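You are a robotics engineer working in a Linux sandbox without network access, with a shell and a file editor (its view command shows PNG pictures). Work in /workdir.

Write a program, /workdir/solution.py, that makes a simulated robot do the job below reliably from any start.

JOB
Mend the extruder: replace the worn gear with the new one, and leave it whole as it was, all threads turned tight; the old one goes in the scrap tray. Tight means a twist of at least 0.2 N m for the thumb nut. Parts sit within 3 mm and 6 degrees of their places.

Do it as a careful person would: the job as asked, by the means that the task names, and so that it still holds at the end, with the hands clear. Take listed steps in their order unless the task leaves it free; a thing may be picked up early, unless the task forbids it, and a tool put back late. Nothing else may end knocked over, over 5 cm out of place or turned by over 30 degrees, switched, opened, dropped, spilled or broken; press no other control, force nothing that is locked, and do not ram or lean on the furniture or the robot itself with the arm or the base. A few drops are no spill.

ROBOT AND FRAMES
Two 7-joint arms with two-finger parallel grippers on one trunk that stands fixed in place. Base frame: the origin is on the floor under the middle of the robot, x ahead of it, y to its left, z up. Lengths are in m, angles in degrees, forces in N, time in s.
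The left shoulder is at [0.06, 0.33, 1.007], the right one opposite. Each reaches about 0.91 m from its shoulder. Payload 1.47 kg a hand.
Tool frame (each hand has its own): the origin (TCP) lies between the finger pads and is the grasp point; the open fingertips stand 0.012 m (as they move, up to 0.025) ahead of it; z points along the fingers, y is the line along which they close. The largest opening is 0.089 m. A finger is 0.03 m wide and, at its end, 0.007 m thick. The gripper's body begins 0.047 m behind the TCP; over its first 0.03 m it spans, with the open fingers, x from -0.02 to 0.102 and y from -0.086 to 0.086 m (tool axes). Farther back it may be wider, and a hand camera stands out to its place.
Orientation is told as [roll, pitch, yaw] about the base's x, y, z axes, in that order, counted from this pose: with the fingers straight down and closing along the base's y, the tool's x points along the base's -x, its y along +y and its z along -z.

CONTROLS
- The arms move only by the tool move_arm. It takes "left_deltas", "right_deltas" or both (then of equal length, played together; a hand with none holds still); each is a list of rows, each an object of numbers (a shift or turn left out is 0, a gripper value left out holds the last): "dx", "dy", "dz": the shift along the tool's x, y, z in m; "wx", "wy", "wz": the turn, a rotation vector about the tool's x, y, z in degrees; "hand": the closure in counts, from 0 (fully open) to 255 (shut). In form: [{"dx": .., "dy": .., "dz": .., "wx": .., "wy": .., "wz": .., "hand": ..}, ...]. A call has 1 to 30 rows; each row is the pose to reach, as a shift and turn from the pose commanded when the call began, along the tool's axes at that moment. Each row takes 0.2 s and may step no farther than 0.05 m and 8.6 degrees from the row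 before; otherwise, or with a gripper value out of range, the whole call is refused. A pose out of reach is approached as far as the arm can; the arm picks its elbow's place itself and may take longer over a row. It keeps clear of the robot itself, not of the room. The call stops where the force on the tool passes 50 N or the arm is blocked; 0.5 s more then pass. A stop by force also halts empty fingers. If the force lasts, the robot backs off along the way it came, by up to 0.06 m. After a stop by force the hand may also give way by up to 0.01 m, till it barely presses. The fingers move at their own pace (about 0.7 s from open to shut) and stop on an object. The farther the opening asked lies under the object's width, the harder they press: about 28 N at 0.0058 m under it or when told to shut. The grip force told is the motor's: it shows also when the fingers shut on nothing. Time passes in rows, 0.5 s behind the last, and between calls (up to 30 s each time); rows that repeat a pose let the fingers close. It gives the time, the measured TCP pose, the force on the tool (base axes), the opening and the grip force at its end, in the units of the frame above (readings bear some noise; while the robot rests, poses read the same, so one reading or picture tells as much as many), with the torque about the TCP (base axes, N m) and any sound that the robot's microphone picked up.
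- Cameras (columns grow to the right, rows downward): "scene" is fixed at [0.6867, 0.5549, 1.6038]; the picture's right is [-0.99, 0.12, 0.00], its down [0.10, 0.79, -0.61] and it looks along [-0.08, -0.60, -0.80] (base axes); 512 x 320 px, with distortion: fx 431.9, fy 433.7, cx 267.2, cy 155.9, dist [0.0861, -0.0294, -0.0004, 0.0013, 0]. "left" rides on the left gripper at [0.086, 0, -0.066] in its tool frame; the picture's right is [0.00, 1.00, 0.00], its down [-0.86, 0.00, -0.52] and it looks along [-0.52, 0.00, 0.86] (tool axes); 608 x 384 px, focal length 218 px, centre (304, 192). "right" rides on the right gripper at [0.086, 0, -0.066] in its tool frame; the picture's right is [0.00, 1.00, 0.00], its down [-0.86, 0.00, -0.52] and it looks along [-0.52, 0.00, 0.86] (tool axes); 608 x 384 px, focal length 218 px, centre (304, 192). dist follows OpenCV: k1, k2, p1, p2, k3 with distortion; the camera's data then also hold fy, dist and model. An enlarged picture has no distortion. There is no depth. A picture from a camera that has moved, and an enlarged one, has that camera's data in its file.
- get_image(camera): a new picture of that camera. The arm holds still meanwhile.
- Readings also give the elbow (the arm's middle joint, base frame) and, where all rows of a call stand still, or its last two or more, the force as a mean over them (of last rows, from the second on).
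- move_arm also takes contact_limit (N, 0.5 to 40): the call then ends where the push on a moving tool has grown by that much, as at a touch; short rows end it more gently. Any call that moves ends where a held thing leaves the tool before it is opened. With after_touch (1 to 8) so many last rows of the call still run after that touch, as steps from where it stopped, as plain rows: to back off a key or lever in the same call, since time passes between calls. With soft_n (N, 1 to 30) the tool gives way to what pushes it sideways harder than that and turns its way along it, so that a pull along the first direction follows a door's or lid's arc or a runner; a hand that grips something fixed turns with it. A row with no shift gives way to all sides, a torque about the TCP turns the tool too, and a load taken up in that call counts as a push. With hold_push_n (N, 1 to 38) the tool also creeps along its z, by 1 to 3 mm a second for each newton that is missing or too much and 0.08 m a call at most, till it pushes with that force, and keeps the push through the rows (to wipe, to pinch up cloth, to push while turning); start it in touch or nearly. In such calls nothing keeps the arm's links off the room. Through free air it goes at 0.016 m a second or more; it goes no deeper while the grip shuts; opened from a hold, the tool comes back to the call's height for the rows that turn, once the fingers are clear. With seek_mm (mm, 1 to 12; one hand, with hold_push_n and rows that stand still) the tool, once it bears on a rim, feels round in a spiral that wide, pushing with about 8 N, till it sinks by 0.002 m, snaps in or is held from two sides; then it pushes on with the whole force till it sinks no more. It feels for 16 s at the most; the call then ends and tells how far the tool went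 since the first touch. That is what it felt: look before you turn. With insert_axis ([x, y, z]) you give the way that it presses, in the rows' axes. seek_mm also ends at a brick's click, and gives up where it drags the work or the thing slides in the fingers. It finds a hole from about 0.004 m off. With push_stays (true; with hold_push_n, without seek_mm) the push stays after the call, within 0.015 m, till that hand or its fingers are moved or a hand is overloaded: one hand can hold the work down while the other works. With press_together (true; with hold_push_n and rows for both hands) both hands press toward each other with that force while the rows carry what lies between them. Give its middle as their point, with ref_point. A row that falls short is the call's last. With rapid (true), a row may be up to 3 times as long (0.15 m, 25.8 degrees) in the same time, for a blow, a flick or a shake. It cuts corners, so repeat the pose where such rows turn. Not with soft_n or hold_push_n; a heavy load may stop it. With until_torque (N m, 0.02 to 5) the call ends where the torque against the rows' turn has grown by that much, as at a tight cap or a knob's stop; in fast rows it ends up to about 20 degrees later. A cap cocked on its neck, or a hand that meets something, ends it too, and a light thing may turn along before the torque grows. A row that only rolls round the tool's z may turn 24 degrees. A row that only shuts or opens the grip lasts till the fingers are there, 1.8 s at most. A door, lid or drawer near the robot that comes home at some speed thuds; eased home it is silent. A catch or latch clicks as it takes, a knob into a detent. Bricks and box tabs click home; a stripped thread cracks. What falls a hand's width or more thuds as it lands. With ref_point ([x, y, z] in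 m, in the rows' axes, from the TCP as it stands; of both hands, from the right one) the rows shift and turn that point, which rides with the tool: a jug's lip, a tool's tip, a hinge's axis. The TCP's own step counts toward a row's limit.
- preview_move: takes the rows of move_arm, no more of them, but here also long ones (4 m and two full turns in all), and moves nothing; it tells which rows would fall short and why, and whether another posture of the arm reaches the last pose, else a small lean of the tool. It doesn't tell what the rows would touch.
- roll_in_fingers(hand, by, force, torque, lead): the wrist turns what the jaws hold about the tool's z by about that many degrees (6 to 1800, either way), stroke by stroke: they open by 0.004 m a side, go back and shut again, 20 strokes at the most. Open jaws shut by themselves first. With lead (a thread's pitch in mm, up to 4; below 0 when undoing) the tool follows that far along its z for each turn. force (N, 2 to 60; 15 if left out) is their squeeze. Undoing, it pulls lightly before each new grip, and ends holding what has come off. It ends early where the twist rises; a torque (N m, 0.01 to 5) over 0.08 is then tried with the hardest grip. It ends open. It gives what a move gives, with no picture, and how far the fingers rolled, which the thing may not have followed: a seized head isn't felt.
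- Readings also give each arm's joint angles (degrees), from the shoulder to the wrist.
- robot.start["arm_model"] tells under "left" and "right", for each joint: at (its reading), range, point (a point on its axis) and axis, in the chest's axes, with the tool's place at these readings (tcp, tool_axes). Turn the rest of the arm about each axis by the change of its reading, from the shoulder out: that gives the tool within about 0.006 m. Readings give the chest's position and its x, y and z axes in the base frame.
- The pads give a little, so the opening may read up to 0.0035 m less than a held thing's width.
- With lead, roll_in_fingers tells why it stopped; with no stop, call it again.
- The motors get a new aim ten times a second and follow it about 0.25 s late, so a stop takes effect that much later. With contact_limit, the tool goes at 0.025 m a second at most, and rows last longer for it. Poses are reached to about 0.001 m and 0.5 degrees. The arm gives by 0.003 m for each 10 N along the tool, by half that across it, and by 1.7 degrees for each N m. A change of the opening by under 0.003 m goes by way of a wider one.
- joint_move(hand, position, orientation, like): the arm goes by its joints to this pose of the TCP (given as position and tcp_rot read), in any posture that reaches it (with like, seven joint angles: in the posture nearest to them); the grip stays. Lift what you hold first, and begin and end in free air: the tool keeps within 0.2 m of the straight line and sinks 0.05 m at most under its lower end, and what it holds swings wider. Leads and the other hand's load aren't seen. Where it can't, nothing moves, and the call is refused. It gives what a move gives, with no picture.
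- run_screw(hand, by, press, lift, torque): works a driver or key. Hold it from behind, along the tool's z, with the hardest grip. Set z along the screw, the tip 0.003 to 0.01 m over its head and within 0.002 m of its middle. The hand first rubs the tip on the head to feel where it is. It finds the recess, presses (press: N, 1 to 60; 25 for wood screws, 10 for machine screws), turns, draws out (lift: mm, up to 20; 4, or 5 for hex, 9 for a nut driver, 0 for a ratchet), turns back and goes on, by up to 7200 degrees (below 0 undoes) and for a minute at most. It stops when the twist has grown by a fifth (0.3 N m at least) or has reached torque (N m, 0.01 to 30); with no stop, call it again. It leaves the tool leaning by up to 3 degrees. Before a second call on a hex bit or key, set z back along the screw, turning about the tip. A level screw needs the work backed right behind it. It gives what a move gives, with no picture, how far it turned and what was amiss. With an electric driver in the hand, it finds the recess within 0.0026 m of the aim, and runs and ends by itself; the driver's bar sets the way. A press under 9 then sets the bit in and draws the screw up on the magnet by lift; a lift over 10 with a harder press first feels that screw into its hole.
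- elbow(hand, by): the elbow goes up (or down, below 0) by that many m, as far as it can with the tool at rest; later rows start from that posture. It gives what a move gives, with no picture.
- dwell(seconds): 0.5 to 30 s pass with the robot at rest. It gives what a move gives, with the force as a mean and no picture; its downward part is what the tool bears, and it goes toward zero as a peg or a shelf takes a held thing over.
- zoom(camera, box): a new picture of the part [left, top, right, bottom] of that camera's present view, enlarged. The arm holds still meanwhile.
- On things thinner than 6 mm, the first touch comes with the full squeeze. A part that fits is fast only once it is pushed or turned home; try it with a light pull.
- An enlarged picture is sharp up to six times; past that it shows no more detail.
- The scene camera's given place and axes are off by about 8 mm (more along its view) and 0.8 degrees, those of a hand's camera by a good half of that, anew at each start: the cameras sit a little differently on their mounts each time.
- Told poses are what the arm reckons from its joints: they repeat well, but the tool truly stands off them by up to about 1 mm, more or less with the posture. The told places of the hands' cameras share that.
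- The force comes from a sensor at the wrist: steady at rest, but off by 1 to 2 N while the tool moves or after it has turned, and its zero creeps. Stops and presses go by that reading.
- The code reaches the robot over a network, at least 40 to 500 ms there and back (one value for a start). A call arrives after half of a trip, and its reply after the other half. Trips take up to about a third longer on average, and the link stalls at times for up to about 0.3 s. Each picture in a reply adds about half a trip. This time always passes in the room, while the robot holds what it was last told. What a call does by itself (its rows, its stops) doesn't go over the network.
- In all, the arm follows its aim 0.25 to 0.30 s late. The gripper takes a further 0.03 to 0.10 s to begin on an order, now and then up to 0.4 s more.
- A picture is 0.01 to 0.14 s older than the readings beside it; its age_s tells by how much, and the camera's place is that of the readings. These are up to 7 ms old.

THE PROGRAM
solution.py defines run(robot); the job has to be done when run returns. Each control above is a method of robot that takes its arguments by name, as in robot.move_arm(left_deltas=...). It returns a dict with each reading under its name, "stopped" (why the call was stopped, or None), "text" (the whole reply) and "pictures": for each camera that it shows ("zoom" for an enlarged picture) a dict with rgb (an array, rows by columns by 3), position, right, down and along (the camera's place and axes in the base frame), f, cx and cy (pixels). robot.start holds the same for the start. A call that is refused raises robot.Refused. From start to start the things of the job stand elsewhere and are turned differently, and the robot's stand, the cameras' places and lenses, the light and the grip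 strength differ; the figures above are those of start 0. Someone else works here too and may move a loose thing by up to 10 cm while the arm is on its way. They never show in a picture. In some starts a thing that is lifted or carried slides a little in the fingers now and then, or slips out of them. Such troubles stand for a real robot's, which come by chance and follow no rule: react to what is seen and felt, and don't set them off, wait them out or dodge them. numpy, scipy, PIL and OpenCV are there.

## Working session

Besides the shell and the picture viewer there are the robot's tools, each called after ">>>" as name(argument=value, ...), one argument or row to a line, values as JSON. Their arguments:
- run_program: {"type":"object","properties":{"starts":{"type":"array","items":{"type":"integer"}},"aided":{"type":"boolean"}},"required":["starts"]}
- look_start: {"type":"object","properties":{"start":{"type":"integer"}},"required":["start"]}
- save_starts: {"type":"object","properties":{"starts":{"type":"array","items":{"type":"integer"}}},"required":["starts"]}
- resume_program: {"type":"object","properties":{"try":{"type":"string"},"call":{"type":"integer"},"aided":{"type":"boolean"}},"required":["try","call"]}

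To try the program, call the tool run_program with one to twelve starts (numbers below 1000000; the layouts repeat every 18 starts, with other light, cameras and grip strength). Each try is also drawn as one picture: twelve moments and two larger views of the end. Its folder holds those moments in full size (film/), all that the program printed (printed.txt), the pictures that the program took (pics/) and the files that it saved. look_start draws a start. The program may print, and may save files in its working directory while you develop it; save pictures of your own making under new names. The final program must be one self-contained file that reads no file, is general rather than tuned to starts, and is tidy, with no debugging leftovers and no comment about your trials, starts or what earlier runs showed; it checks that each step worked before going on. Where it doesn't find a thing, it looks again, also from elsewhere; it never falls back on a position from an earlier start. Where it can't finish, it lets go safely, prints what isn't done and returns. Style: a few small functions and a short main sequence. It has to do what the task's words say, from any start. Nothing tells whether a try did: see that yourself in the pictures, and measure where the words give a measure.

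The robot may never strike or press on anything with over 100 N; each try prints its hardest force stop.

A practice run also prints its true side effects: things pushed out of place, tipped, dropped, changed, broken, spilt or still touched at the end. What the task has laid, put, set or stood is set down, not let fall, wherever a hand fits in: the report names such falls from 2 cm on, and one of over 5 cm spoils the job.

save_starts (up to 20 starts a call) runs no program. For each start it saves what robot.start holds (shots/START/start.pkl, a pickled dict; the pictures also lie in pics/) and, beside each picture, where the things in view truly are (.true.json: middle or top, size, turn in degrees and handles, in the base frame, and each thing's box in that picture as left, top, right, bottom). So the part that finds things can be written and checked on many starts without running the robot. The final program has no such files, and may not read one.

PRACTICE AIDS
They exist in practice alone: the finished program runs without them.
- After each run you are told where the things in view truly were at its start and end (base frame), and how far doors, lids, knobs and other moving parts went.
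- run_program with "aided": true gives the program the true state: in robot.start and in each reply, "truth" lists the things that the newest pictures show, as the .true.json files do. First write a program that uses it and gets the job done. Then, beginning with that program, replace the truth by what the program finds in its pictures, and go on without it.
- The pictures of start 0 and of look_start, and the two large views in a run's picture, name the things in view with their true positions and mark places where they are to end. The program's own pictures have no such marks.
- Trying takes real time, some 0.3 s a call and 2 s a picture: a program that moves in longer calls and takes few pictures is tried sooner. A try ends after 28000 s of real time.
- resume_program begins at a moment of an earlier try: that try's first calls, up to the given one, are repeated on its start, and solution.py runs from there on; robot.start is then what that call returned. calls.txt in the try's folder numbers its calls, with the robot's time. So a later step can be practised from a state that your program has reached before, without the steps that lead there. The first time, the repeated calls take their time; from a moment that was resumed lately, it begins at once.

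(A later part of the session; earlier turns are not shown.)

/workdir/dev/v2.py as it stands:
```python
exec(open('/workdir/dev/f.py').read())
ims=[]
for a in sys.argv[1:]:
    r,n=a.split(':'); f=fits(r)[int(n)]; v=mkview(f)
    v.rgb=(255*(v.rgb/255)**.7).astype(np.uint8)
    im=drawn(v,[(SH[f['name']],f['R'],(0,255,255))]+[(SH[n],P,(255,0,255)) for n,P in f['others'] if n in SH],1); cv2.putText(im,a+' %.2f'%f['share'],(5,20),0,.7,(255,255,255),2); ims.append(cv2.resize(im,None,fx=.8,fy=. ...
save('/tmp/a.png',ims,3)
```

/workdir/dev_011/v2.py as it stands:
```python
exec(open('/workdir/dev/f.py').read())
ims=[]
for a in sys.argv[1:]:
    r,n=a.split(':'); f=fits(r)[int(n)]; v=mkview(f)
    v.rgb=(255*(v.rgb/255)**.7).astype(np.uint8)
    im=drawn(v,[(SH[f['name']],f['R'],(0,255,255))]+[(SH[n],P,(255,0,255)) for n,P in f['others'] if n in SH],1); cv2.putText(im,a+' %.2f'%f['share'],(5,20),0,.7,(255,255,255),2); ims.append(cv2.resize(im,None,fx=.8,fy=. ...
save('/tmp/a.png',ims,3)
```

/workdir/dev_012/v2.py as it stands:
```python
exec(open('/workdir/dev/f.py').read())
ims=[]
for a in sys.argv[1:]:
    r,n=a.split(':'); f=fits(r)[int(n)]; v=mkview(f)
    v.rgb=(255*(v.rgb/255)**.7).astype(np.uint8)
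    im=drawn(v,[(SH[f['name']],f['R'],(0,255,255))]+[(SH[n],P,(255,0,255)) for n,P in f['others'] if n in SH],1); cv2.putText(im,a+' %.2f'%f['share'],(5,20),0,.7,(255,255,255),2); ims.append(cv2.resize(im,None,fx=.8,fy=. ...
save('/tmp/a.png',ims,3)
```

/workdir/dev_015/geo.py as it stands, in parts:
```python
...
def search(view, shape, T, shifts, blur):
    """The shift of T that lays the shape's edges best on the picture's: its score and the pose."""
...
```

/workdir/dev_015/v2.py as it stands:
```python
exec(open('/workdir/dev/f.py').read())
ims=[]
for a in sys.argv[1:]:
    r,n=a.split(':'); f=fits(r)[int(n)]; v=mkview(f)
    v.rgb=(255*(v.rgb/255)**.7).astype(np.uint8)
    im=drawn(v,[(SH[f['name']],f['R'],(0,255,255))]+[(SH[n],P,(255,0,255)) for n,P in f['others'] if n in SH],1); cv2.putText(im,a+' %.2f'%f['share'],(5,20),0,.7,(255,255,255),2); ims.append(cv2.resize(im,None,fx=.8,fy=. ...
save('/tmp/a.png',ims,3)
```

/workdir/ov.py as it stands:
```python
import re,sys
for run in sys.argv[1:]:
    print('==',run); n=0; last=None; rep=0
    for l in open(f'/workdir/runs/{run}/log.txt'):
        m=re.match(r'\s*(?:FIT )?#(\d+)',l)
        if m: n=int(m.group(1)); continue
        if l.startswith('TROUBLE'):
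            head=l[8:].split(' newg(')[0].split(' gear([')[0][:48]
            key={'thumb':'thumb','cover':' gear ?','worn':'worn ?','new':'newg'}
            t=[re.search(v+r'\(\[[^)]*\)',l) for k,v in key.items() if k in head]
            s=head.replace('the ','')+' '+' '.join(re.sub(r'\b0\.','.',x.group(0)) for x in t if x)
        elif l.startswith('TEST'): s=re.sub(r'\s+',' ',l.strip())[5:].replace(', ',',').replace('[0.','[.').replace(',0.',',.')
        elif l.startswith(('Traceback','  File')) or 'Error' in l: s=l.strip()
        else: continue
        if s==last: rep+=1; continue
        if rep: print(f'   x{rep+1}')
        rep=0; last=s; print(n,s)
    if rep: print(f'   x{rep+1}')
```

>>> run_program(
  starts=[120,121,122,123,124,125,126,127,128,129,130,131],
  aided=true,
)

```text
start 120: the program ran to its end; ended at 815 s after 389 calls; force stops 0; side effects: none; picture: runs/017_start120/film.png
truly, at the start (base frame, m): new gear middle [0.427, 0.138, 0.754], turned 90.0 degrees; gear cover middle [0.488, 0.02, 0.826], turned -90.0 degrees; thumb nut middle [0.505, 0.044, 0.837], turned -90.0 degrees; worn gear middle [0.488, 0.02, 0.81], turned -90.0 degrees; scrap tray top [0.518, -0.115, 0.744], turned -90.0 degrees; scrap tray middle [0.518, -0.115, 0.749], turned -90.0 degrees; extruder middle [0.488, 0.02, 0.788], turned -90.0 degrees; spares tray middle [0.452, 0.156, 0.745], turned -81.0 degrees; folded blue t-shirt middle [0.412, 0.35, 0.771], turned -89.0 degrees; folded blue t-shirt middle [0.421, 0.355, 0.75], turned -91.0 degrees; extruder leaflet middle [0.743, 0.077, 0.873], turned -103.0 degrees
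truly, at the end (base frame, m): new gear middle [0.488, 0.021, 0.81], turned -35.0 degrees; gear cover middle [0.488, 0.021, 0.826], turned -90.0 degrees; thumb nut middle [0.505, 0.045, 0.837], turned 21.0 degrees; worn gear middle [0.517, -0.115, 0.754], turned -92.0 degrees; scrap tray top [0.518, -0.115, 0.744], turned -90.0 degrees; extruder middle [0.488, 0.021, 0.788], turned -90.0 degrees; spares tray middle [0.452, 0.156, 0.745], turned -81.0 degrees; extruder leaflet middle [0.743, 0.077, 0.873], turned -103.0 degrees; scrap tray middle [0.518, -0.115, 0.749], turned -90.0 degrees; folded blue t-shirt middle [0.412, 0.35, 0.771], turned -89.0 degrees
Mishap: the thumb nut has slipped out of the fingers.
TEST found thumb nut [375.6  61.1 750.5] tilt 42 ([0.375, 0.062, 0.75], 77.0, 42)
The extruder is mended.
END t 815.3 calls 389

start 121: the program ran to its end; ended at 683 s after 368 calls; force stops 0; side effects: none; picture: runs/017_start121/film.png
truly, at the start (base frame, m): new gear middle [0.581, 0.156, 0.754], turned 149.0 degrees; gear cover middle [0.536, -0.013, 0.826], turned -135.0 degrees; thumb nut middle [0.565, -0.008, 0.837], turned -135.0 degrees; worn gear middle [0.536, -0.013, 0.81], turned -135.0 degrees; scrap tray top [0.462, -0.129, 0.744], turned -135.0 degrees; scrap tray middle [0.462, -0.129, 0.749], turned -135.0 degrees; extruder middle [0.536, -0.013, 0.788], turned -135.0 degrees; extruder leaflet middle [0.745, -0.154, 0.873], turned -146.0 degrees; spares tray middle [0.603, 0.13, 0.745], turned -139.0 degrees
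truly, at the end (base frame, m): new gear middle [0.537, -0.013, 0.81], turned 134.0 degrees; gear cover middle [0.537, -0.013, 0.826], turned -134.0 degrees; thumb nut middle [0.566, -0.007, 0.837], turned 174.0 degrees; worn gear middle [0.463, -0.13, 0.754], turned -149.0 degrees; scrap tray top [0.462, -0.13, 0.744], turned -135.0 degrees; extruder middle [0.537, -0.013, 0.788], turned -135.0 degrees; extruder leaflet middle [0.745, -0.154, 0.873], turned -146.0 degrees; spares tray middle [0.603, 0.13, 0.745], turned -139.0 degrees; scrap tray middle [0.462, -0.13, 0.749], turned -135.0 degrees; folded blue t-shirt middle [0.716, 0.274, 0.771], turned -134.0 degrees; folded blue t-shirt middle [0.726, 0.271, 0.75], turned -136.0 degrees
Mishap: the new gear has slipped out of the fingers.
TEST found new gear [579.9 157.6 752.8] tilt 0 ([0.58, 0.157, 0.754], 148.0, 0)
The extruder is mended.
END t 682.7 calls 368

start 122: the program ran to its end; ended at 833 s after 398 calls; force stops 0; side effects: none; picture: runs/017_start122/film.png
truly, at the start (base frame, m): new gear middle [0.732, -0.023, 0.75], turned -3.0 degrees; gear cover middle [0.536, -0.084, 0.826], turned -135.0 degrees; thumb nut middle [0.565, -0.079, 0.837], turned -135.0 degrees; worn gear middle [0.536, -0.084, 0.81], turned -135.0 degrees; scrap tray top [0.462, -0.2, 0.744], turned -135.0 degrees; scrap tray middle [0.462, -0.2, 0.749], turned -135.0 degrees; extruder middle [0.536, -0.084, 0.788], turned -135.0 degrees
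truly, at the end (base frame, m): new gear middle [0.537, -0.083, 0.81], turned 131.0 degrees; gear cover middle [0.537, -0.084, 0.826], turned -135.0 degrees; thumb nut middle [0.566, -0.079, 0.837], turned -169.0 degrees; worn gear middle [0.461, -0.2, 0.754], turned -157.0 degrees; scrap tray top [0.462, -0.2, 0.744], turned -135.0 degrees; extruder middle [0.537, -0.084, 0.788], turned -135.0 degrees; spares tray middle [0.654, -0.018, 0.745], turned -134.0 degrees; extruder leaflet middle [0.774, -0.17, 0.873], turned -137.0 degrees; scrap tray middle [0.462, -0.2, 0.749], turned -135.0 degrees; folded blue t-shirt middle [0.716, 0.203, 0.771], turned -134.0 degrees; folded blue t-shirt middle [0.726, 0.2, 0.75], turned -136.0 degrees
Mishap: the thumb nut has slipped out of the fingers.
TEST found thumb nut [445.5 113.6 747.1] tilt 1 ([0.445, 0.113, 0.747], -160.0, 0)
The extruder is mended.
END t 833.2 calls 398

start 123: the program ran to its end; ended at 828 s after 424 calls; force stops 0; side effects: none; picture: runs/017_start123/film.png
truly, at the start (base frame, m): new gear middle [0.741, -0.014, 0.75], turned 69.0 degrees; gear cover middle [0.642, 0.022, 0.826], turned -135.0 degrees; thumb nut middle [0.671, 0.027, 0.837], turned -135.0 degrees; worn gear middle [0.642, 0.022, 0.81], turned -135.0 degrees; scrap tray top [0.568, -0.094, 0.744], turned -135.0 degrees; scrap tray middle [0.568, -0.094, 0.749], turned -135.0 degrees; extruder middle [0.642, 0.022, 0.788], turned -135.0 degrees
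truly, at the end (base frame, m): new gear middle [0.643, 0.022, 0.81], turned -107.0 degrees; gear cover middle [0.643, 0.022, 0.826], turned -135.0 degrees; thumb nut middle [0.671, 0.027, 0.837], turned 166.0 degrees; worn gear middle [0.569, -0.091, 0.754], turned -134.0 degrees; scrap tray top [0.568, -0.094, 0.744], turned -135.0 degrees; extruder middle [0.642, 0.022, 0.788], turned -135.0 degrees; scrap tray middle [0.568, -0.094, 0.749], turned -135.0 degrees; spares tray middle [0.759, 0.097, 0.745], turned -135.0 degrees; extruder leaflet middle [0.86, -0.096, 0.873], turned -139.0 degrees; folded blue t-shirt middle [0.822, 0.309, 0.771], turned -134.0 degrees; folded blue t-shirt middle [0.832, 0.306, 0.75], turned -136.0 degrees
Mishap: the cover has slipped out of the fingers.
TEST found cover [468.9 106.8 744.8] tilt 1 ([0.469, 0.104, 0.744], -119.0, 0)
The extruder is mended.
END t 828.1 calls 424

start 124: the program ran to its end; ended at 582 s after 330 calls; force stops 0; side effects: none; picture: runs/017_start124/film.png
truly, at the start (base frame, m): new gear middle [0.666, 0.021, 0.754], turned -130.0 degrees; gear cover middle [0.536, -0.013, 0.826], turned -135.0 degrees; thumb nut middle [0.565, -0.008, 0.837], turned -135.0 degrees; worn gear middle [0.536, -0.013, 0.81], turned -135.0 degrees; scrap tray top [0.462, -0.129, 0.744], turned -135.0 degrees; scrap tray middle [0.462, -0.129, 0.749], turned -135.0 degrees; extruder middle [0.536, -0.013, 0.788], turned -135.0 degrees
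truly, at the end (base frame, m): new gear middle [0.537, -0.013, 0.81], turned -160.0 degrees; gear cover middle [0.537, -0.013, 0.826], turned -135.0 degrees; thumb nut middle [0.566, -0.008, 0.837], turned -25.0 degrees; worn gear middle [0.462, -0.13, 0.754], turned -136.0 degrees; scrap tray top [0.462, -0.13, 0.744], turned -135.0 degrees; extruder middle [0.537, -0.013, 0.788], turned -135.0 degrees; spares tray middle [0.65, 0.061, 0.745], turned -145.0 degrees; extruder leaflet middle [0.754, -0.168, 0.873], turned -130.0 degrees; scrap tray middle [0.462, -0.13, 0.749], turned -135.0 degrees; folded blue t-shirt middle [0.716, 0.274, 0.771], turned -134.0 degrees; folded blue t-shirt middle [0.726, 0.271, 0.75], turned -136.0 degrees
Mishap: the new gear has slipped out of the fingers.
TEST found new gear [536.6 -15.2 809.8] tilt 0 ([0.537, -0.013, 0.81], -155.0, 0)
The extruder is mended.
END t 581.8 calls 330

start 125: the program ran to its end; ended at 641 s after 343 calls; force stops 0; side effects: none; picture: runs/017_start125/film.png
truly, at the start (base frame, m): new gear middle [0.617, 0.16, 0.75], turned -20.0 degrees; gear cover middle [0.571, 0.023, 0.826], turned -135.0 degrees; thumb nut middle [0.6, 0.027, 0.837], turned -135.0 degrees; worn gear middle [0.571, 0.023, 0.81], turned -135.0 degrees; scrap tray top [0.497, -0.094, 0.744], turned -135.0 degrees; scrap tray middle [0.497, -0.094, 0.749], turned -135.0 degrees; extruder middle [0.571, 0.023, 0.788], turned -135.0 degrees; extruder leaflet middle [0.764, -0.145, 0.873], turned -119.0 degrees; spares tray middle [0.688, 0.097, 0.745], turned -135.0 degrees; folded blue t-shirt middle [0.752, 0.309, 0.771], turned -134.0 degrees; folded blue t-shirt middle [0.761, 0.306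, 0.75], turned -136.0 degrees
truly, at the end (base frame, m): new gear middle [0.572, 0.023, 0.81], turned -53.0 degrees; gear cover middle [0.572, 0.022, 0.826], turned -135.0 degrees; thumb nut middle [0.601, 0.028, 0.837], turned -44.0 degrees; worn gear middle [0.497, -0.095, 0.754], turned -156.0 degrees; scrap tray top [0.497, -0.094, 0.744], turned -135.0 degrees; extruder middle [0.572, 0.023, 0.788], turned -135.0 degrees; spares tray middle [0.688, 0.097, 0.745], turned -135.0 degrees; extruder leaflet middle [0.764, -0.145, 0.873], turned -119.0 degrees; scrap tray middle [0.497, -0.094, 0.749], turned -135.0 degrees; folded blue t-shirt middle [0.752, 0.309, 0.771], turned -134.0 degrees; folded blue t-shirt middle [0.761, 0.306, 0.75], turned -136.0 degrees
Mishap: the new gear has slipped out of the fingers.
TEST found new gear [588.2  57.8 758.7] tilt 95 ([0.589, 0.064, 0.764], -47.0, 95)
The extruder is mended.
END t 641.3 calls 343

start 126: the program ran to its end; ended at 932 s after 495 calls; force stops 0; side effects: ex nut on the floor; picture: runs/017_start126/film.png
truly, at the start (base frame, m): new gear middle [0.71, 0.143, 0.75], turned 166.0 degrees; gear cover middle [0.677, 0.058, 0.826], turned -135.0 degrees; thumb nut middle [0.706, 0.063, 0.837], turned -135.0 degrees; worn gear middle [0.677, 0.058, 0.81], turned -135.0 degrees; scrap tray top [0.603, -0.059, 0.744], turned -135.0 degrees; scrap tray middle [0.603, -0.059, 0.749], turned -135.0 degrees; extruder middle [0.677, 0.058, 0.788], turned -135.0 degrees
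truly, at the end (base frame, m): new gear middle [0.678, 0.058, 0.81], turned -126.0 degrees; gear cover middle [0.677, 0.058, 0.826], turned 45.0 degrees; worn gear middle [0.6, -0.06, 0.754], turned 104.0 degrees; scrap tray top [0.603, -0.059, 0.744], turned -135.0 degrees; extruder middle [0.678, 0.058, 0.788], turned -135.0 degrees; scrap tray middle [0.603, -0.059, 0.749], turned -135.0 degrees; spares tray middle [0.753, 0.179, 0.745], turned -135.0 degrees; extruder leaflet middle [0.909, -0.097, 0.873], turned -137.0 degrees; folded blue t-shirt middle [0.858, 0.345, 0.771], turned -134.0 degrees; folded blue t-shirt middle [0.867, 0.342, 0.75], turned -136.0 degrees
Mishap: the thumb nut is nowhere to be seen.
Mishap: the thumb nut is nowhere to be seen.
Not done: screw the thumb nut on tight.
END t 931.5 calls 495

start 127: the program ran to its end; ended at 817 s after 489 calls; force stops 0; side effects: ex nut on the floor; picture: runs/017_start127/film.png
truly, at the start (base frame, m): new gear middle [0.721, 0.015, 0.75], turned 121.0 degrees; gear cover middle [0.571, 0.023, 0.826], turned -135.0 degrees; thumb nut middle [0.6, 0.027, 0.837], turned -135.0 degrees; worn gear middle [0.571, 0.023, 0.81], turned -135.0 degrees; scrap tray top [0.497, -0.094, 0.744], turned -135.0 degrees; scrap tray middle [0.497, -0.094, 0.749], turned -135.0 degrees; extruder middle [0.571, 0.023, 0.788], turned -135.0 degrees; spares tray middle [0.688, 0.097, 0.745], turned -135.0 degrees; extruder leaflet middle [0.813, -0.103, 0.873], turned -141.0 degrees; folded blue t-shirt middle [0.752, 0.309, 0.771], turned -134.0 degrees
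truly, at the end (base frame, m): new gear middle [0.572, 0.023, 0.81], turned -180.0 degrees; gear cover middle [0.572, 0.023, 0.826], turned -135.0 degrees; worn gear middle [0.497, -0.092, 0.754], turned -152.0 degrees; scrap tray top [0.497, -0.094, 0.744], turned -135.0 degrees; extruder middle [0.572, 0.023, 0.788], turned -135.0 degrees; scrap tray middle [0.497, -0.094, 0.749], turned -135.0 degrees; spares tray middle [0.688, 0.097, 0.745], turned -135.0 degrees; extruder leaflet middle [0.813, -0.103, 0.873], turned -141.0 degrees; folded blue t-shirt middle [0.752, 0.309, 0.771], turned -134.0 degrees; folded blue t-shirt middle [0.761, 0.306, 0.75], turned -136.0 degrees
Mishap: the thumb nut is nowhere to be seen.
Mishap: the thumb nut is nowhere to be seen.
Not done: screw the thumb nut on tight.
END t 817.3 calls 489

start 128: the program ran to its end; ended at 1203 s after 381 calls; force stops 0; side effects: none; picture: runs/017_start128/film.png
truly, at the start (base frame, m): new gear middle [0.709, -0.049, 0.75], turned -84.0 degrees; gear cover middle [0.607, 0.058, 0.826], turned -135.0 degrees; thumb nut middle [0.636, 0.063, 0.837], turned -135.0 degrees; worn gear middle [0.607, 0.058, 0.81], turned -135.0 degrees; scrap tray top [0.532, -0.059, 0.744], turned -135.0 degrees; scrap tray middle [0.532, -0.059, 0.749], turned -135.0 degrees; extruder middle [0.607, 0.058, 0.788], turned -135.0 degrees; extruder leaflet middle [0.82, -0.147, 0.873], turned -136.0 degrees
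truly, at the end (base frame, m): new gear middle [0.607, 0.058, 0.81], turned -110.0 degrees; gear cover middle [0.532, 0.117, 0.766], turned -166.0 degrees; thumb nut middle [0.488, 0.071, 0.747], turned -139.0 degrees; worn gear middle [0.534, -0.058, 0.754], turned -139.0 degrees; scrap tray top [0.532, -0.059, 0.744], turned -135.0 degrees; extruder middle [0.607, 0.058, 0.788], turned -135.0 degrees; spares tray middle [0.723, 0.132, 0.745], turned -135.0 degrees; scrap tray middle [0.532, -0.059, 0.749], turned -135.0 degrees; folded blue t-shirt middle [0.787, 0.345, 0.771], turned -134.0 degrees; folded blue t-shirt middle [0.796, 0.342, 0.75], turned -136.0 degrees; extruder leaflet middle [0.82, -0.147, 0.873], turned -136.0 degrees
TEST found cover [532.5 117.5 765.2] tilt 89 ([0.532, 0.117, 0.766], -166.0, 90)
Mishap: the cover looks different each time.
Not done: fit the cover, screw the thumb nut on tight.
END t 1202.9 calls 381

start 129: the program ran to its end; ended at 1039 s after 459 calls; force stops 0; side effects: none; picture: runs/017_start129/film.png
truly, at the start (base frame, m): new gear middle [0.762, 0.076, 0.754], turned 39.0 degrees; gear cover middle [0.642, 0.022, 0.826], turned -135.0 degrees; thumb nut middle [0.671, 0.027, 0.837], turned -135.0 degrees; worn gear middle [0.642, 0.022, 0.81], turned -135.0 degrees; scrap tray top [0.568, -0.094, 0.744], turned -135.0 degrees; scrap tray middle [0.568, -0.094, 0.749], turned -135.0 degrees
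truly, at the end (base frame, m): new gear middle [0.643, 0.022, 0.81], turned 100.0 degrees; gear cover middle [0.643, 0.022, 0.826], turned 45.0 degrees; thumb nut middle [0.672, 0.027, 0.837], turned -47.0 degrees; worn gear middle [0.572, -0.096, 0.754], turned 140.0 degrees; scrap tray top [0.568, -0.094, 0.744], turned -135.0 degrees; extruder middle [0.643, 0.022, 0.788], turned -135.0 degrees; spares tray middle [0.74, 0.116, 0.745], turned -115.0 degrees; extruder leaflet middle [0.809, -0.141, 0.873], turned -139.0 degrees; scrap tray middle [0.568, -0.094, 0.749], turned -135.0 degrees; folded blue t-shirt middle [0.822, 0.309, 0.771], turned -134.0 degrees; folded blue t-shirt middle [0.832, 0.306, 0.75], turned -136.0 degrees
Mishap: the new gear has slipped out of the fingers.
TEST found new gear [636.9  34.4 807.9] tilt 95 ([0.637, 0.036, 0.81], 179.0, 95)
The extruder is mended.
END t 1038.6 calls 459

start 130: the program ran to its end; ended at 1100 s after 490 calls; force stops 0; side effects: none; picture: runs/017_start130/film.png
truly, at the start (base frame, m): new gear middle [0.587, 0.177, 0.75], turned -71.0 degrees; gear cover middle [0.607, 0.058, 0.826], turned -135.0 degrees; thumb nut middle [0.636, 0.063, 0.837], turned -135.0 degrees; worn gear middle [0.607, 0.058, 0.81], turned -135.0 degrees; scrap tray top [0.532, -0.059, 0.744], turned -135.0 degrees; scrap tray middle [0.532, -0.059, 0.749], turned -135.0 degrees; extruder middle [0.607, 0.058, 0.788], turned -135.0 degrees; extruder leaflet middle [0.795, -0.082, 0.873], turned -128.0 degrees; spares tray middle [0.723, 0.132, 0.745], turned -135.0 degrees
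truly, at the end (base frame, m): new gear middle [0.608, 0.058, 0.81], turned 130.0 degrees; gear cover middle [0.608, 0.057, 0.826], turned 44.0 degrees; thumb nut middle [0.636, 0.063, 0.837], turned 3.0 degrees; worn gear middle [0.533, -0.057, 0.754], turned -168.0 degrees; scrap tray top [0.532, -0.059, 0.744], turned -135.0 degrees; extruder middle [0.607, 0.058, 0.788], turned -135.0 degrees; extruder leaflet middle [0.795, -0.082, 0.873], turned -128.0 degrees; spares tray middle [0.723, 0.132, 0.745], turned -135.0 degrees; scrap tray middle [0.532, -0.059, 0.749], turned -135.0 degrees; folded blue t-shirt middle [0.787, 0.345, 0.771], turned -134.0 degrees; folded blue t-shirt middle [0.796, 0.342, 0.75], turned -136.0 degrees
Mishap: the thumb nut has slipped out of the fingers.
TEST found thumb nut [533.5 109.1 747. ] tilt 180 ([0.535, 0.108, 0.747], 67.0, 180)
The extruder is mended.
END t 1100.2 calls 490

start 131: the program ran to its end; ended at 945 s after 398 calls; force stops 0; side effects: none; picture: runs/017_start131/film.png
truly, at the start (base frame, m): new gear middle [0.671, 0.066, 0.754], turned 93.0 degrees; gear cover middle [0.642, -0.048, 0.826], turned -135.0 degrees; thumb nut middle [0.671, -0.043, 0.837], turned -135.0 degrees; worn gear middle [0.642, -0.048, 0.81], turned -135.0 degrees; scrap tray top [0.568, -0.165, 0.744], turned -135.0 degrees; scrap tray middle [0.568, -0.165, 0.749], turned -135.0 degrees; spares tray middle [0.701, 0.074, 0.745], turned -116.0 degrees; extruder middle [0.642, -0.048, 0.788], turned -135.0 degrees
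truly, at the end (base frame, m): new gear middle [0.643, -0.05, 0.81], turned -42.0 degrees; gear cover middle [0.643, -0.05, 0.826], turned 43.0 degrees; thumb nut middle [0.671, -0.046, 0.837], turned 86.0 degrees; worn gear middle [0.568, -0.169, 0.754], turned 112.0 degrees; scrap tray top [0.565, -0.169, 0.744], turned -132.0 degrees; extruder middle [0.642, -0.05, 0.788], turned -137.0 degrees; extruder leaflet middle [0.864, -0.164, 0.873], turned -129.0 degrees; spares tray middle [0.701, 0.074, 0.745], turned -116.0 degrees; scrap tray middle [0.565, -0.169, 0.749], turned -132.0 degrees; folded blue t-shirt middle [0.822, 0.239, 0.771], turned -134.0 degrees; folded blue t-shirt middle [0.832, 0.236, 0.75], turned -136.0 degrees
Mishap: the new gear has slipped out of the fingers.
TEST found new gear [669.6  60.5 755.5] tilt 1 ([0.671, 0.059, 0.754], 96.0, 0)
The extruder is mended.
END t 944.5 calls 398
```

```bash
cd /workdir; python3 ov.py 017_start126 017_start127 017_start128 | grep -v '^ *$' | cut -c1-125; grep -l "TEST BUG" runs/017*/log.txt
```

```text
== 017_start126
13 found new gear [705.1 142.8 750.6] tilt 0 ([.71,.143,.75],166.0,0)
96 drop cover near [657.4 93. 871.1]
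99 cover has slipped out of fingers  gear([.625,.146,.744],-101.0,180)
106 found cover [621.2 146.7 743. ] tilt 180 ([.625,.146,.744],-101.0,180)
146 drop worn gear near [598.9 -58.9 803.5]
149 worn gear has slipped out of fingers worn([.625,-.063,.754],-117.0,95)
158 found worn gear [621.5 -62.1 751.4] tilt 95 ([.625,-0.063,.754],-117.0,95)
186 drop new gear near [705.1 133.9 818.6]
188 new gear has slipped out of fingers newg([.761,.089,.75],135.0,95)
198 found new gear [756.9 89.2 749.2] tilt 95 ([.761,.089,.75],135.0,95)
284 drop thumb nut near [659.4 72.5 871.6]
286 thumb nut has slipped out of fingers thumb([-.02,1.355,.015],-60.0,90)
307 thumb nut is nowhere to be seen thumb([-.029,1.369,.012],119.0,90)
   x9
== 017_start127
13 found new gear [720.1 16. 750.2] tilt 1 ([.721,.015,.75],121.0,0)
78 thumb nut has slipped out of fingers thumb([.601,.027,.842],-142.0,0)
87 found thumb nut [600.9 28.5 840.9] tilt 0 ([.601,.027,.842],-142.0,0)
122 drop cover near [493.5 33. 858.3]
125 cover has slipped out of fingers  gear([.473,.052,.751],-172.0,11)
132 found cover [473.1 54.2 751. ] tilt 11 ([.473,.052,.751],-172.0,11)
140 cover has slipped out of fingers  gear([.474,.052,.751],-172.0,10)
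146 found cover [473.1 54.2 750.9] tilt 11 ([.474,.052,.751],-172.0,10)
180 drop worn gear near [496.9 -91.8 784.9]
183 worn gear has slipped out of fingers worn([.497,-.093,.754],-150.0,0)
193 found worn gear [496.8 -90.3 753.9] tilt 0 ([.497,-0.093,.754],-150.0,0)
219 drop new gear near [661.4 15.7 824.9]
221 new gear has slipped out of fingers newg([.674,-.025,.75],165.0,0)
228 found new gear [673.7 -23.3 749.7] tilt 0 ([.674,-0.025,.75],165.0,0)
278 drop thumb nut near [573.7 62.5 877.7]
280 thumb nut has slipped out of fingers thumb([.242,.283,.014],121.0,94)
301 thumb nut is nowhere to be seen thumb([.244,.281,.012],121.0,90)
   x9
== 017_start128
13 found new gear [709.6 -47. 750.7] tilt 1 ([.709,-0.049,.75],-84.0,0)
79 drop thumb nut near [563.4 130.8 815. ]
82 thumb nut has slipped out of fingers thumb([.566,.125,.747],-128.0,0)
89 found thumb nut [566.6 126.3 746.4] tilt 1 ([.566,.125,.747],-128.0,0)
155 drop new gear near [677.7 -30.4 802.5]
157 new gear has slipped out of fingers newg([.635,-.07,.75],-46.0,95)
163 found new gear [636.9 -68.4 748.8] tilt 91 ([.635,-0.07,.75],-46.0,95)
232 drop cover near [603.5 70.4 875. ]
234 cover has slipped out of fingers  gear([.532,.117,.766],-166.0,90)
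250 found cover [532.4 118.3 765.1] tilt 90 ([.532,.117,.766],-166.0,90)
262 cover looks different each time  gear([.532,.117,.766],-166.0,90)
   x7
360 cover is not where it should be  gear([.532,.117,.766],-166.0,90)
367 found cover [532.5 117.5 765.2] tilt 89 ([.532,.117,.766],-166.0,90)
379 cover looks different each time  gear([.532,.117,.766],-166.0,90)
```

```bash
cd /workdir; python3 ov.py 017_start131 017_start129 017_start130 017_start122 017_start120 017_start123 017_start125 017_start121 017_start124 | grep -v '^ *$' | grep -v "slipped out" | grep -v "^13 found" | sed -E 's/found (.*) \[[^]]*\] tilt/found \1 t/' | cut -c1-110
```

```text
== 017_start131
80 drop thumb nut near [536.6 -25.7 800.1]
89 found thumb nut t 2 ([.565,-0.085,.747],82.0,0)
115 drop cover near [621.3 -13.4 873.3]
124 found cover t 176 ([.586,.034,.744],-105.0,180)
128 cover is not where it should be  gear([.586,.034,.744],-105.0,180)
134 found cover t 174 ([.586,.034,.744],-105.0,180)
138 cover is not where it should be  gear([.586,.034,.744],-105.0,180)
144 found cover t 180 ([.586,.034,.744],-105.0,180)
148 cover is not where it should be  gear([.586,.034,.744],-105.0,180)
154 found cover t 179 ([.586,.034,.744],-105.0,180)
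209 drop worn gear near [643.5 -47. 859.1]
234 found worn gear t 0 ([.642,-0.048,.81],-146.0,0)
261 drop new gear near [670.6 58.9 814.3]
270 found new gear t 1 ([.671,.059,.754],96.0,0)
== 017_start129
83 drop thumb nut near [547.8 96.6 769.7]
93 found thumb nut t 1 ([.549,.098,.747],-138.0,0)
119 drop cover near [619.4 35. 872.5]
128 found cover t 166 ([.644,.144,.752],-169.0,166)
170 drop worn gear near [590.6 -60.5 826.2]
183 found worn gear t 94 ([.608,-0.047,.75],172.0,95)
189 fingers met something at worn gear worn([.608,-.047,.75],172.0,95)
   x2
221 found worn gear t 94 ([.629,-0.065,.75],172.0,95)
227 fingers met something at worn gear worn([.629,-.065,.75],172.0,95)
   x2
260 found worn gear t 94 ([.646,-0.074,.75],171.0,95)
287 drop new gear near [655.9 27.9 893.5]
297 found new gear t 95 ([.637,.036,.81],179.0,95)
== 017_start130
96 drop cover near [579.2 85. 874.2]
112 found cover t 13 ([.534,.104,.752],-100.0,169)
155 cover is not where it should be  gear([.501,.168,.744],70.0,0)
161 found cover t 0 ([.501,.168,.744],70.0,0)
192 drop worn gear near [531.7 -57.4 803.8]
206 found worn gear t 0 ([.537,-0.052,.754],-168.0,0)
232 drop new gear near [592.3 141.2 819.2]
240 found new gear t 95 ([.566,.131,.75],-89.0,95)
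325 drop thumb nut near [541.2 73.5 838.7]
333 found thumb nut t 180 ([.535,.108,.747],67.0,180)
== 017_start122
97 drop cover near [517.1 14.7 821.6]
106 found cover t 0 ([.514,.008,.744],-129.0,0)
141 drop worn gear near [ 460.3 -199.2 802. ]
155 found worn gear t 0 ([.46,-0.2,.754],-155.0,0)
197 cover is not where it should be  gear([.434,.067,.744],-97.0,0)
213 found cover t 0 ([.434,.067,.744],-97.0,0)
229 cover did not go down onto its seat  gear([.537,-.083,.838],-135.0,1)
237 cover did not go down onto its seat  gear([.537,-.082,.84],-134.0,0)
258 drop thumb nut near [525.6 -66.1 882.9]
266 found thumb nut t 1 ([.445,.113,.747],-160.0,0)
== 017_start120
78 drop thumb nut near [505.5 43. 869.7]
88 found thumb nut t 0 ([.505,.044,.842],-89.0,0)
122 drop cover near [488.3 19.9 848.3]
137 found cover t 9 ([.488,.02,.826],-90.0,0)
177 found worn gear t 0 ([.488,.02,.81],-96.0,0)
187 drop worn gear near [488.4 20.1 882.5]
202 found worn gear t 0 ([.488,.02,.81],-89.0,0)
227 drop new gear near [426.9 138.1 788.7]
236 found new gear t 0 ([.427,.138,.754],85.0,0)
293 found thumb nut t 42 ([.375,.062,.75],77.0,42)
== 017_start123
80 drop thumb nut near [549. 41.4 807.3]
89 found thumb nut t 180 ([.555,.012,.747],-174.0,180)
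98 fingers did not close on thumb nut thumb([.475,.025,.747],-173.0,180)
105 thumb nut is not where it should be thumb([.475,.025,.747],-173.0,180)
111 found thumb nut t 180 ([.475,.025,.747],-173.0,180)
181 drop worn gear near [569.8 -89.4 788.3]
194 found worn gear t 1 ([.569,-0.09,.754],-129.0,0)
220 drop new gear near [678.4 0.6 875.3]
228 found new gear t 179 ([.725,-0.041,.75],49.0,180)
309 drop cover near [469.2 105.4 776.9]
318 found cover t 1 ([.469,.104,.744],-119.0,0)
== 017_start125
79 drop thumb nut near [553.3 128.6 800.2]
89 found thumb nut t 0 ([.557,.121,.747],-132.0,0)
139 drop worn gear near [496.2 -94.2 787.6]
152 found worn gear t 0 ([.497,-0.095,.754],-153.0,0)
178 drop new gear near [578.8 47.2 869.1]
188 found new gear t 95 ([.589,.064,.764],-47.0,95)
== 017_start121
79 drop thumb nut near [564.8 -6.8 882.2]
91 found thumb nut t 0 ([.565,-0.008,.842],-146.0,0)
126 drop cover near [527.2 -2.6 873.6]
138 found cover t 7 ([.536,-0.012,.826],-134.0,0)
178 found worn gear t 0 ([.536,-0.012,.81],-138.0,0)
188 drop worn gear near [ 461.9 -129.4 804. ]
201 found worn gear t 0 ([.47,-0.121,.754],-146.0,0)
226 drop new gear near [579.9 157. 787.5]
235 found new gear t 0 ([.58,.157,.754],148.0,0)
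== 017_start124
79 drop thumb nut near [507.3 59.5 837.1]
89 found thumb nut t 0 ([.511,.059,.747],-136.0,0)
94 thumb nut is not where it should be thumb([.46,.06,.747],-136.0,0)
101 found thumb nut t 1 ([.46,.06,.747],-136.0,0)
127 drop cover near [535.9 11.5 874. ]
136 found cover t 1 ([.492,.079,.744],-153.0,0)
190 drop new gear near [536.1 -14.3 832. ]
200 found new gear t 0 ([.537,-0.013,.81],-155.0,0)
```

```bash
cd /workdir; ./lg.sh 017_start131 124 175 | grep -v "overviews\|back_off" | cut -c1-150; cd dev; python3 v2.py 017_start131:124 017_start131:128 017_start131:138 017_start131:148 017_start131:158 017_start122:228
```

```text
#124 cover find .95 at [585.3 35.6 743.8] yaw 74.9 lean 176.4 intool [76. 66. 245.7] true ([.586,.034,.744],-105.0,180)
TEST found cover [585. 35. 746.6] tilt 176 ([.586,.034,.744],-105.0,180)
#125 travel<hoverp[642.6 -48.8 988.9] r[0 0 -14] F[-7 3 0] gap88.8
#126 travel<hoverp[586. 33.9 890.4] r[0 0 -106] F[-1 1 0] gap66.0
#127 travel<hover p[586 35 811] r[0 0 -105] gap66.0
#128 cover sight .72 at [585.1 33.5 741. ] yaw 75.7 lean 177.0 intool [-2.4 -.4 69.9] true ([.586,.034,.744],-105.0,180)
TROUBLE the cover is not where it should be
#134 cover find .87 at [585.1 35.8 743.1] yaw 75.3 lean 173.7 intool [65.2 -76.6 247.6] true ([.586,.034,.744],-105.0,180)
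TEST found cover [586.2 35.9 747.8] tilt 174 ([.586,.034,.744],-105.0,180)
#135 travel<hoverp[642.7 -48.4 990.1] r[0 0 -104] gap88.8
#136 travel<hoverp[586.9 35.4 890.7] r[0 0 -105] gap66.0
#137 travel<hover p[587 36 811] r[0 0 -105] gap66.0
#138 cover sight .70 at [585.6 33.4 740.8] yaw 76.5 lean 175.7 intool [-4.4 -.7 70.6] true ([.586,.034,.744],-105.0,180)
TROUBLE the cover is not where it should be
#144 cover find .96 at [587. 35.4 743.9] yaw 74.9 lean 179.7 intool [-13.8 -97.9 246.6] true ([.586,.034,.744],-105.0,180)
TEST found cover [587.2 35.3 744.5] tilt 180 ([.586,.034,.744],-105.0,180)
#145 travel<hoverp[642.6 -48. 989.8] r[0 0 -154] F[2 -1 0] gap88.8
#146 travel<hoverp[587.7 35. 890.4] r[0 0 -105] F[1 0 0] gap66.0
#147 travel<hover p[588 35 808] r[0 0 -105] gap66.0
#148 cover sight .69 at [585. 33.4 740.8] yaw 75.5 lean 177.1 intool [-3.9 -1.3 67. ] true ([.586,.034,.744],-105.0,180)
TROUBLE the cover is not where it should be
#154 cover find .94 at [585.8 36. 740.5] yaw 75.1 lean 178.6 intool [-85.1 -51.4 250.7] true ([.586,.034,.744],-105.0,180)
TEST found cover [587.9 34.3 745.2] tilt 179 ([.586,.034,.744],-105.0,180)
#155 travel<hoverp[642.3 -48.4 989.8] r[0 0 156] F[2 0 0] gap88.8
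#156 travel<hoverp[588.9 33.8 890. ] r[0 0 75] F[-2 1 0] gap66.0
#157 travel<hover p[588 34 809] r[0 0 75] gap66.0
#158 cover sight .96 at [586. 33.4 744.2] yaw 74.9 lean 179.9 intool [1.8 2.2 64.8] true ([.586,.034,.744],-105.0,180)
#159 approach<take p[586 34 788] r[0 0 75] gap66.0
#160 approach<take p[586 34 763] r[0 0 75] gap66.0
#161 grip<close_onp[586.2 33.6 763.5] r[0 0 75] gap52.0
#162 lift<lift p[586 33 782] r[0 0 75] F[0 0 -1] gap52.0
#163 cover sight_held .83 at [586.3 33.8 761.8] yaw 75.0 lean 179.6 intool [-.2 . 19.9] true ([.586,.033,.762],-105.0,180)
#164 travel<set_downp[561. 71.7 789.9] r[0 0 129] F[3 -1 0] gap52.0
#166 cover sight_held .79 at [561. 72.1 770.5] yaw 128.7 lean 179.8 intool [.1 -. 19.5] true ([.561,.072,.77],-51.0,180)
#167 set_down<lay_a p[560 72 771] r[0 0 129] gap52.0
#168 lower<set_down p[560 72 763] r[0 0 129] gap52.0 STOP row 5 : touch
#169 grip<let_gop[559.8 72.2 763.3] r[0 0 129] gap66.0
#170 rise<let_gop[559.2 71.6 793. ] r[0 0 129] gap66.0
#171 cover sight .93 at [560.3 72.4 744.2] yaw 128.5 lean 179.7 intool [.3 -.4 49.7] true ([.56,.072,.744],-51.0,180)
#172 travel<hoverp[559.5 71.8 890.1] r[0 0 129] gap66.0
#173 travel<hoverp[523.2 118.9 889.7] r[0 45 128] F[0 1 1] gap66.0
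#174 travel<hover p[523 118 796] r[0 45 128] gap66.0
#175 cover sight .98 at [560.2 72.9 744.5] yaw 128.4 lean 180.0 intool [5. -.1 79.4] true ([.56,.072,.744],-51.0,180)
```

View /tmp/a.png

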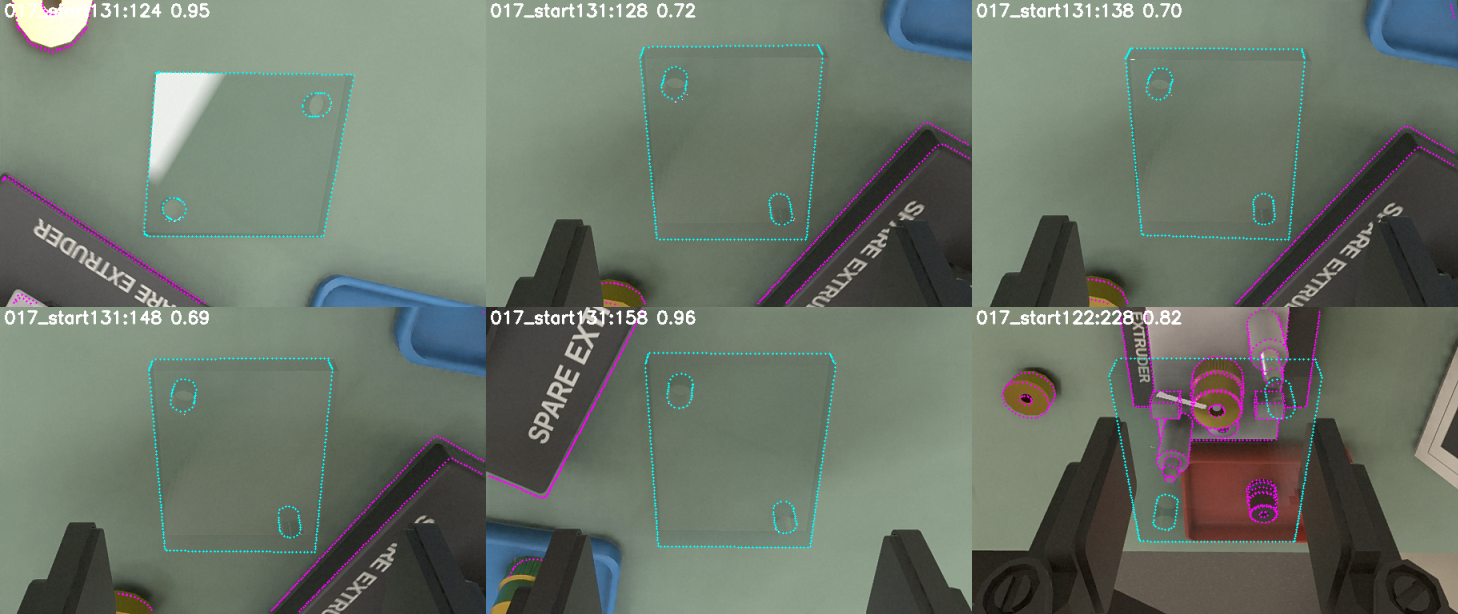

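```bash
cd /workdir; cat > big.py <<'EOF'
import re,sys,numpy as np
for run in sys.argv[1:]:
    for l in open(f'/workdir/runs/{run}/log.txt'):
        m=re.match(r'\s+#(\d+) t\S+ (\S+) .* F\[([^\]]*)\]',l)
        if m:
            F=np.array(eval('['+m.group(3)+']'))
            if 'force' in l.split('STOP')[-1][:200] and 'STOP' in l and 'asked' not in l or 'blocked' in l or (np.linalg.norm(F)>11 and not re.search('twist_home|turn_nut|undo_nut',m.group(2))) or '!' in l:
                print(run[4:],m.group(1),m.group(2),F.round(),re.sub(r'\s+',' ',l.split('gap')[1])[:110])
EOF
python3 big.py $(cd runs; ls -d 017*) | head -40; grep "FIT.* extruder" runs/017_start131/log.txt | sed -E 's/ share.*true//; s/cpu.*//; s/sight_extruder<//' | awk '{k=$(NF-4)$(NF-3)$(NF-1)} k!=p{print; p=k}' | cut -c1-130; cat dev/rc.py
```

```text
start122 259 _dropping_play<travel<line_up<star [-1. -0.  1.] 38.1 !heard: thud 
start124 80 _dropping_play<travel<set_down<lay [-1.  0.  0.] 38.4 !heard: thud 
start126 286 _dropping_play<grip<_dropping_play [-0.  0. -1.] 0.0 !heard: thud 
start126 311 _dropping_play<feel<back_off<attem [-0.  0.  0.] 88.7 !left hand out of reach, approached as far as the arm can: row 7 (row 7: the arm is stretched; short by 0
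start126 334 _dropping_play<feel<back_off<attem [-0.  0.  0.] 88.7 !left hand out of reach, approached as far as the arm can: row 6 (row 6: the arm is stretched; short by 0
start126 357 _dropping_play<feel<back_off<attem [0. 0. 0.] 88.7 !left hand out of reach, approached as far as the arm can: row 6 (row 6: the arm is stretched; short by 0
start126 380 _dropping_play<feel<back_off<attem [ 0.  0. -0.] 88.7 !left hand out of reach, approached as far as the arm can: row 7 (row 7: the arm is stretched; short by 0
start126 403 _dropping_play<feel<back_off<attem [ 0.  0. -0.] 88.7 !left hand out of reach, approached as far as the arm can: row 7 (row 7: the arm is stretched; short by 0
start126 426 _dropping_play<feel<back_off<attem [ 0.  0. -0.] 88.7 !left hand out of reach, approached as far as the arm can: row 6 (row 6: the arm is stretched; short by 0
start126 449 _dropping_play<feel<back_off<attem [0. 0. 0.] 88.7 !left hand out of reach, approached as far as the arm can: row 7 (row 7: the arm is stretched; short by 0
start126 472 _dropping_play<feel<back_off<attem [ 0. -0.  0.] 88.7 !left hand out of reach, approached as far as the arm can: row 7 (row 7: the arm is stretched; short by 0
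start127 123 _dropping_play<travel<set_down<lay [-0. -0. -0.] 64.0 !heard: thud 
start127 279 _dropping_play<travel<line_up<star [-2.  3.  1.] 38.0 !heard: thud 
start127 280 _dropping_play<grip<_dropping_play [-2.  3.  1.] 0.0 !heard: thud 
FIT #8 extruder find_extruder<survey<logged ([0.642, -0.048, 0.788], -135.0, 0) 
FIT #395 extruder check_seated<tighten_nut ([0.642, -0.05, 0.788], -137.0, 0) 
from rp import *
import time
def rerun(run,lo,hi,name,who='find',st=None):
    F=fits(run); 
    for n,f in F.items():
        if lo<=n<=hi and who in f['who'] and f['name']=={'worn_gear':'worn','new_gear':'gear'}.get(name,name):
            cell,_,_=replay(run,st or n); p=getattr(cell,name); p.at=None; p.seated=False
            v=mkview(f); cell.close_up=lambda *a:v; t=time.time()
            at,s=cell.recognise(p,f['guess'],f['reach'],f['depth'])
            print(n,f"guess {f['guess'][:3,3]*1000} was {f['share']:.2f} now {s:.2f} at {at[:3,3]*1000} tilt {lean_of(at):.0f} true {f['true']} {time.time()-t:.0f}s")
if __name__=='__main__':
    a=sys.argv; rerun(a[1],int(a[2]),int(a[3]),*a[4:])
```

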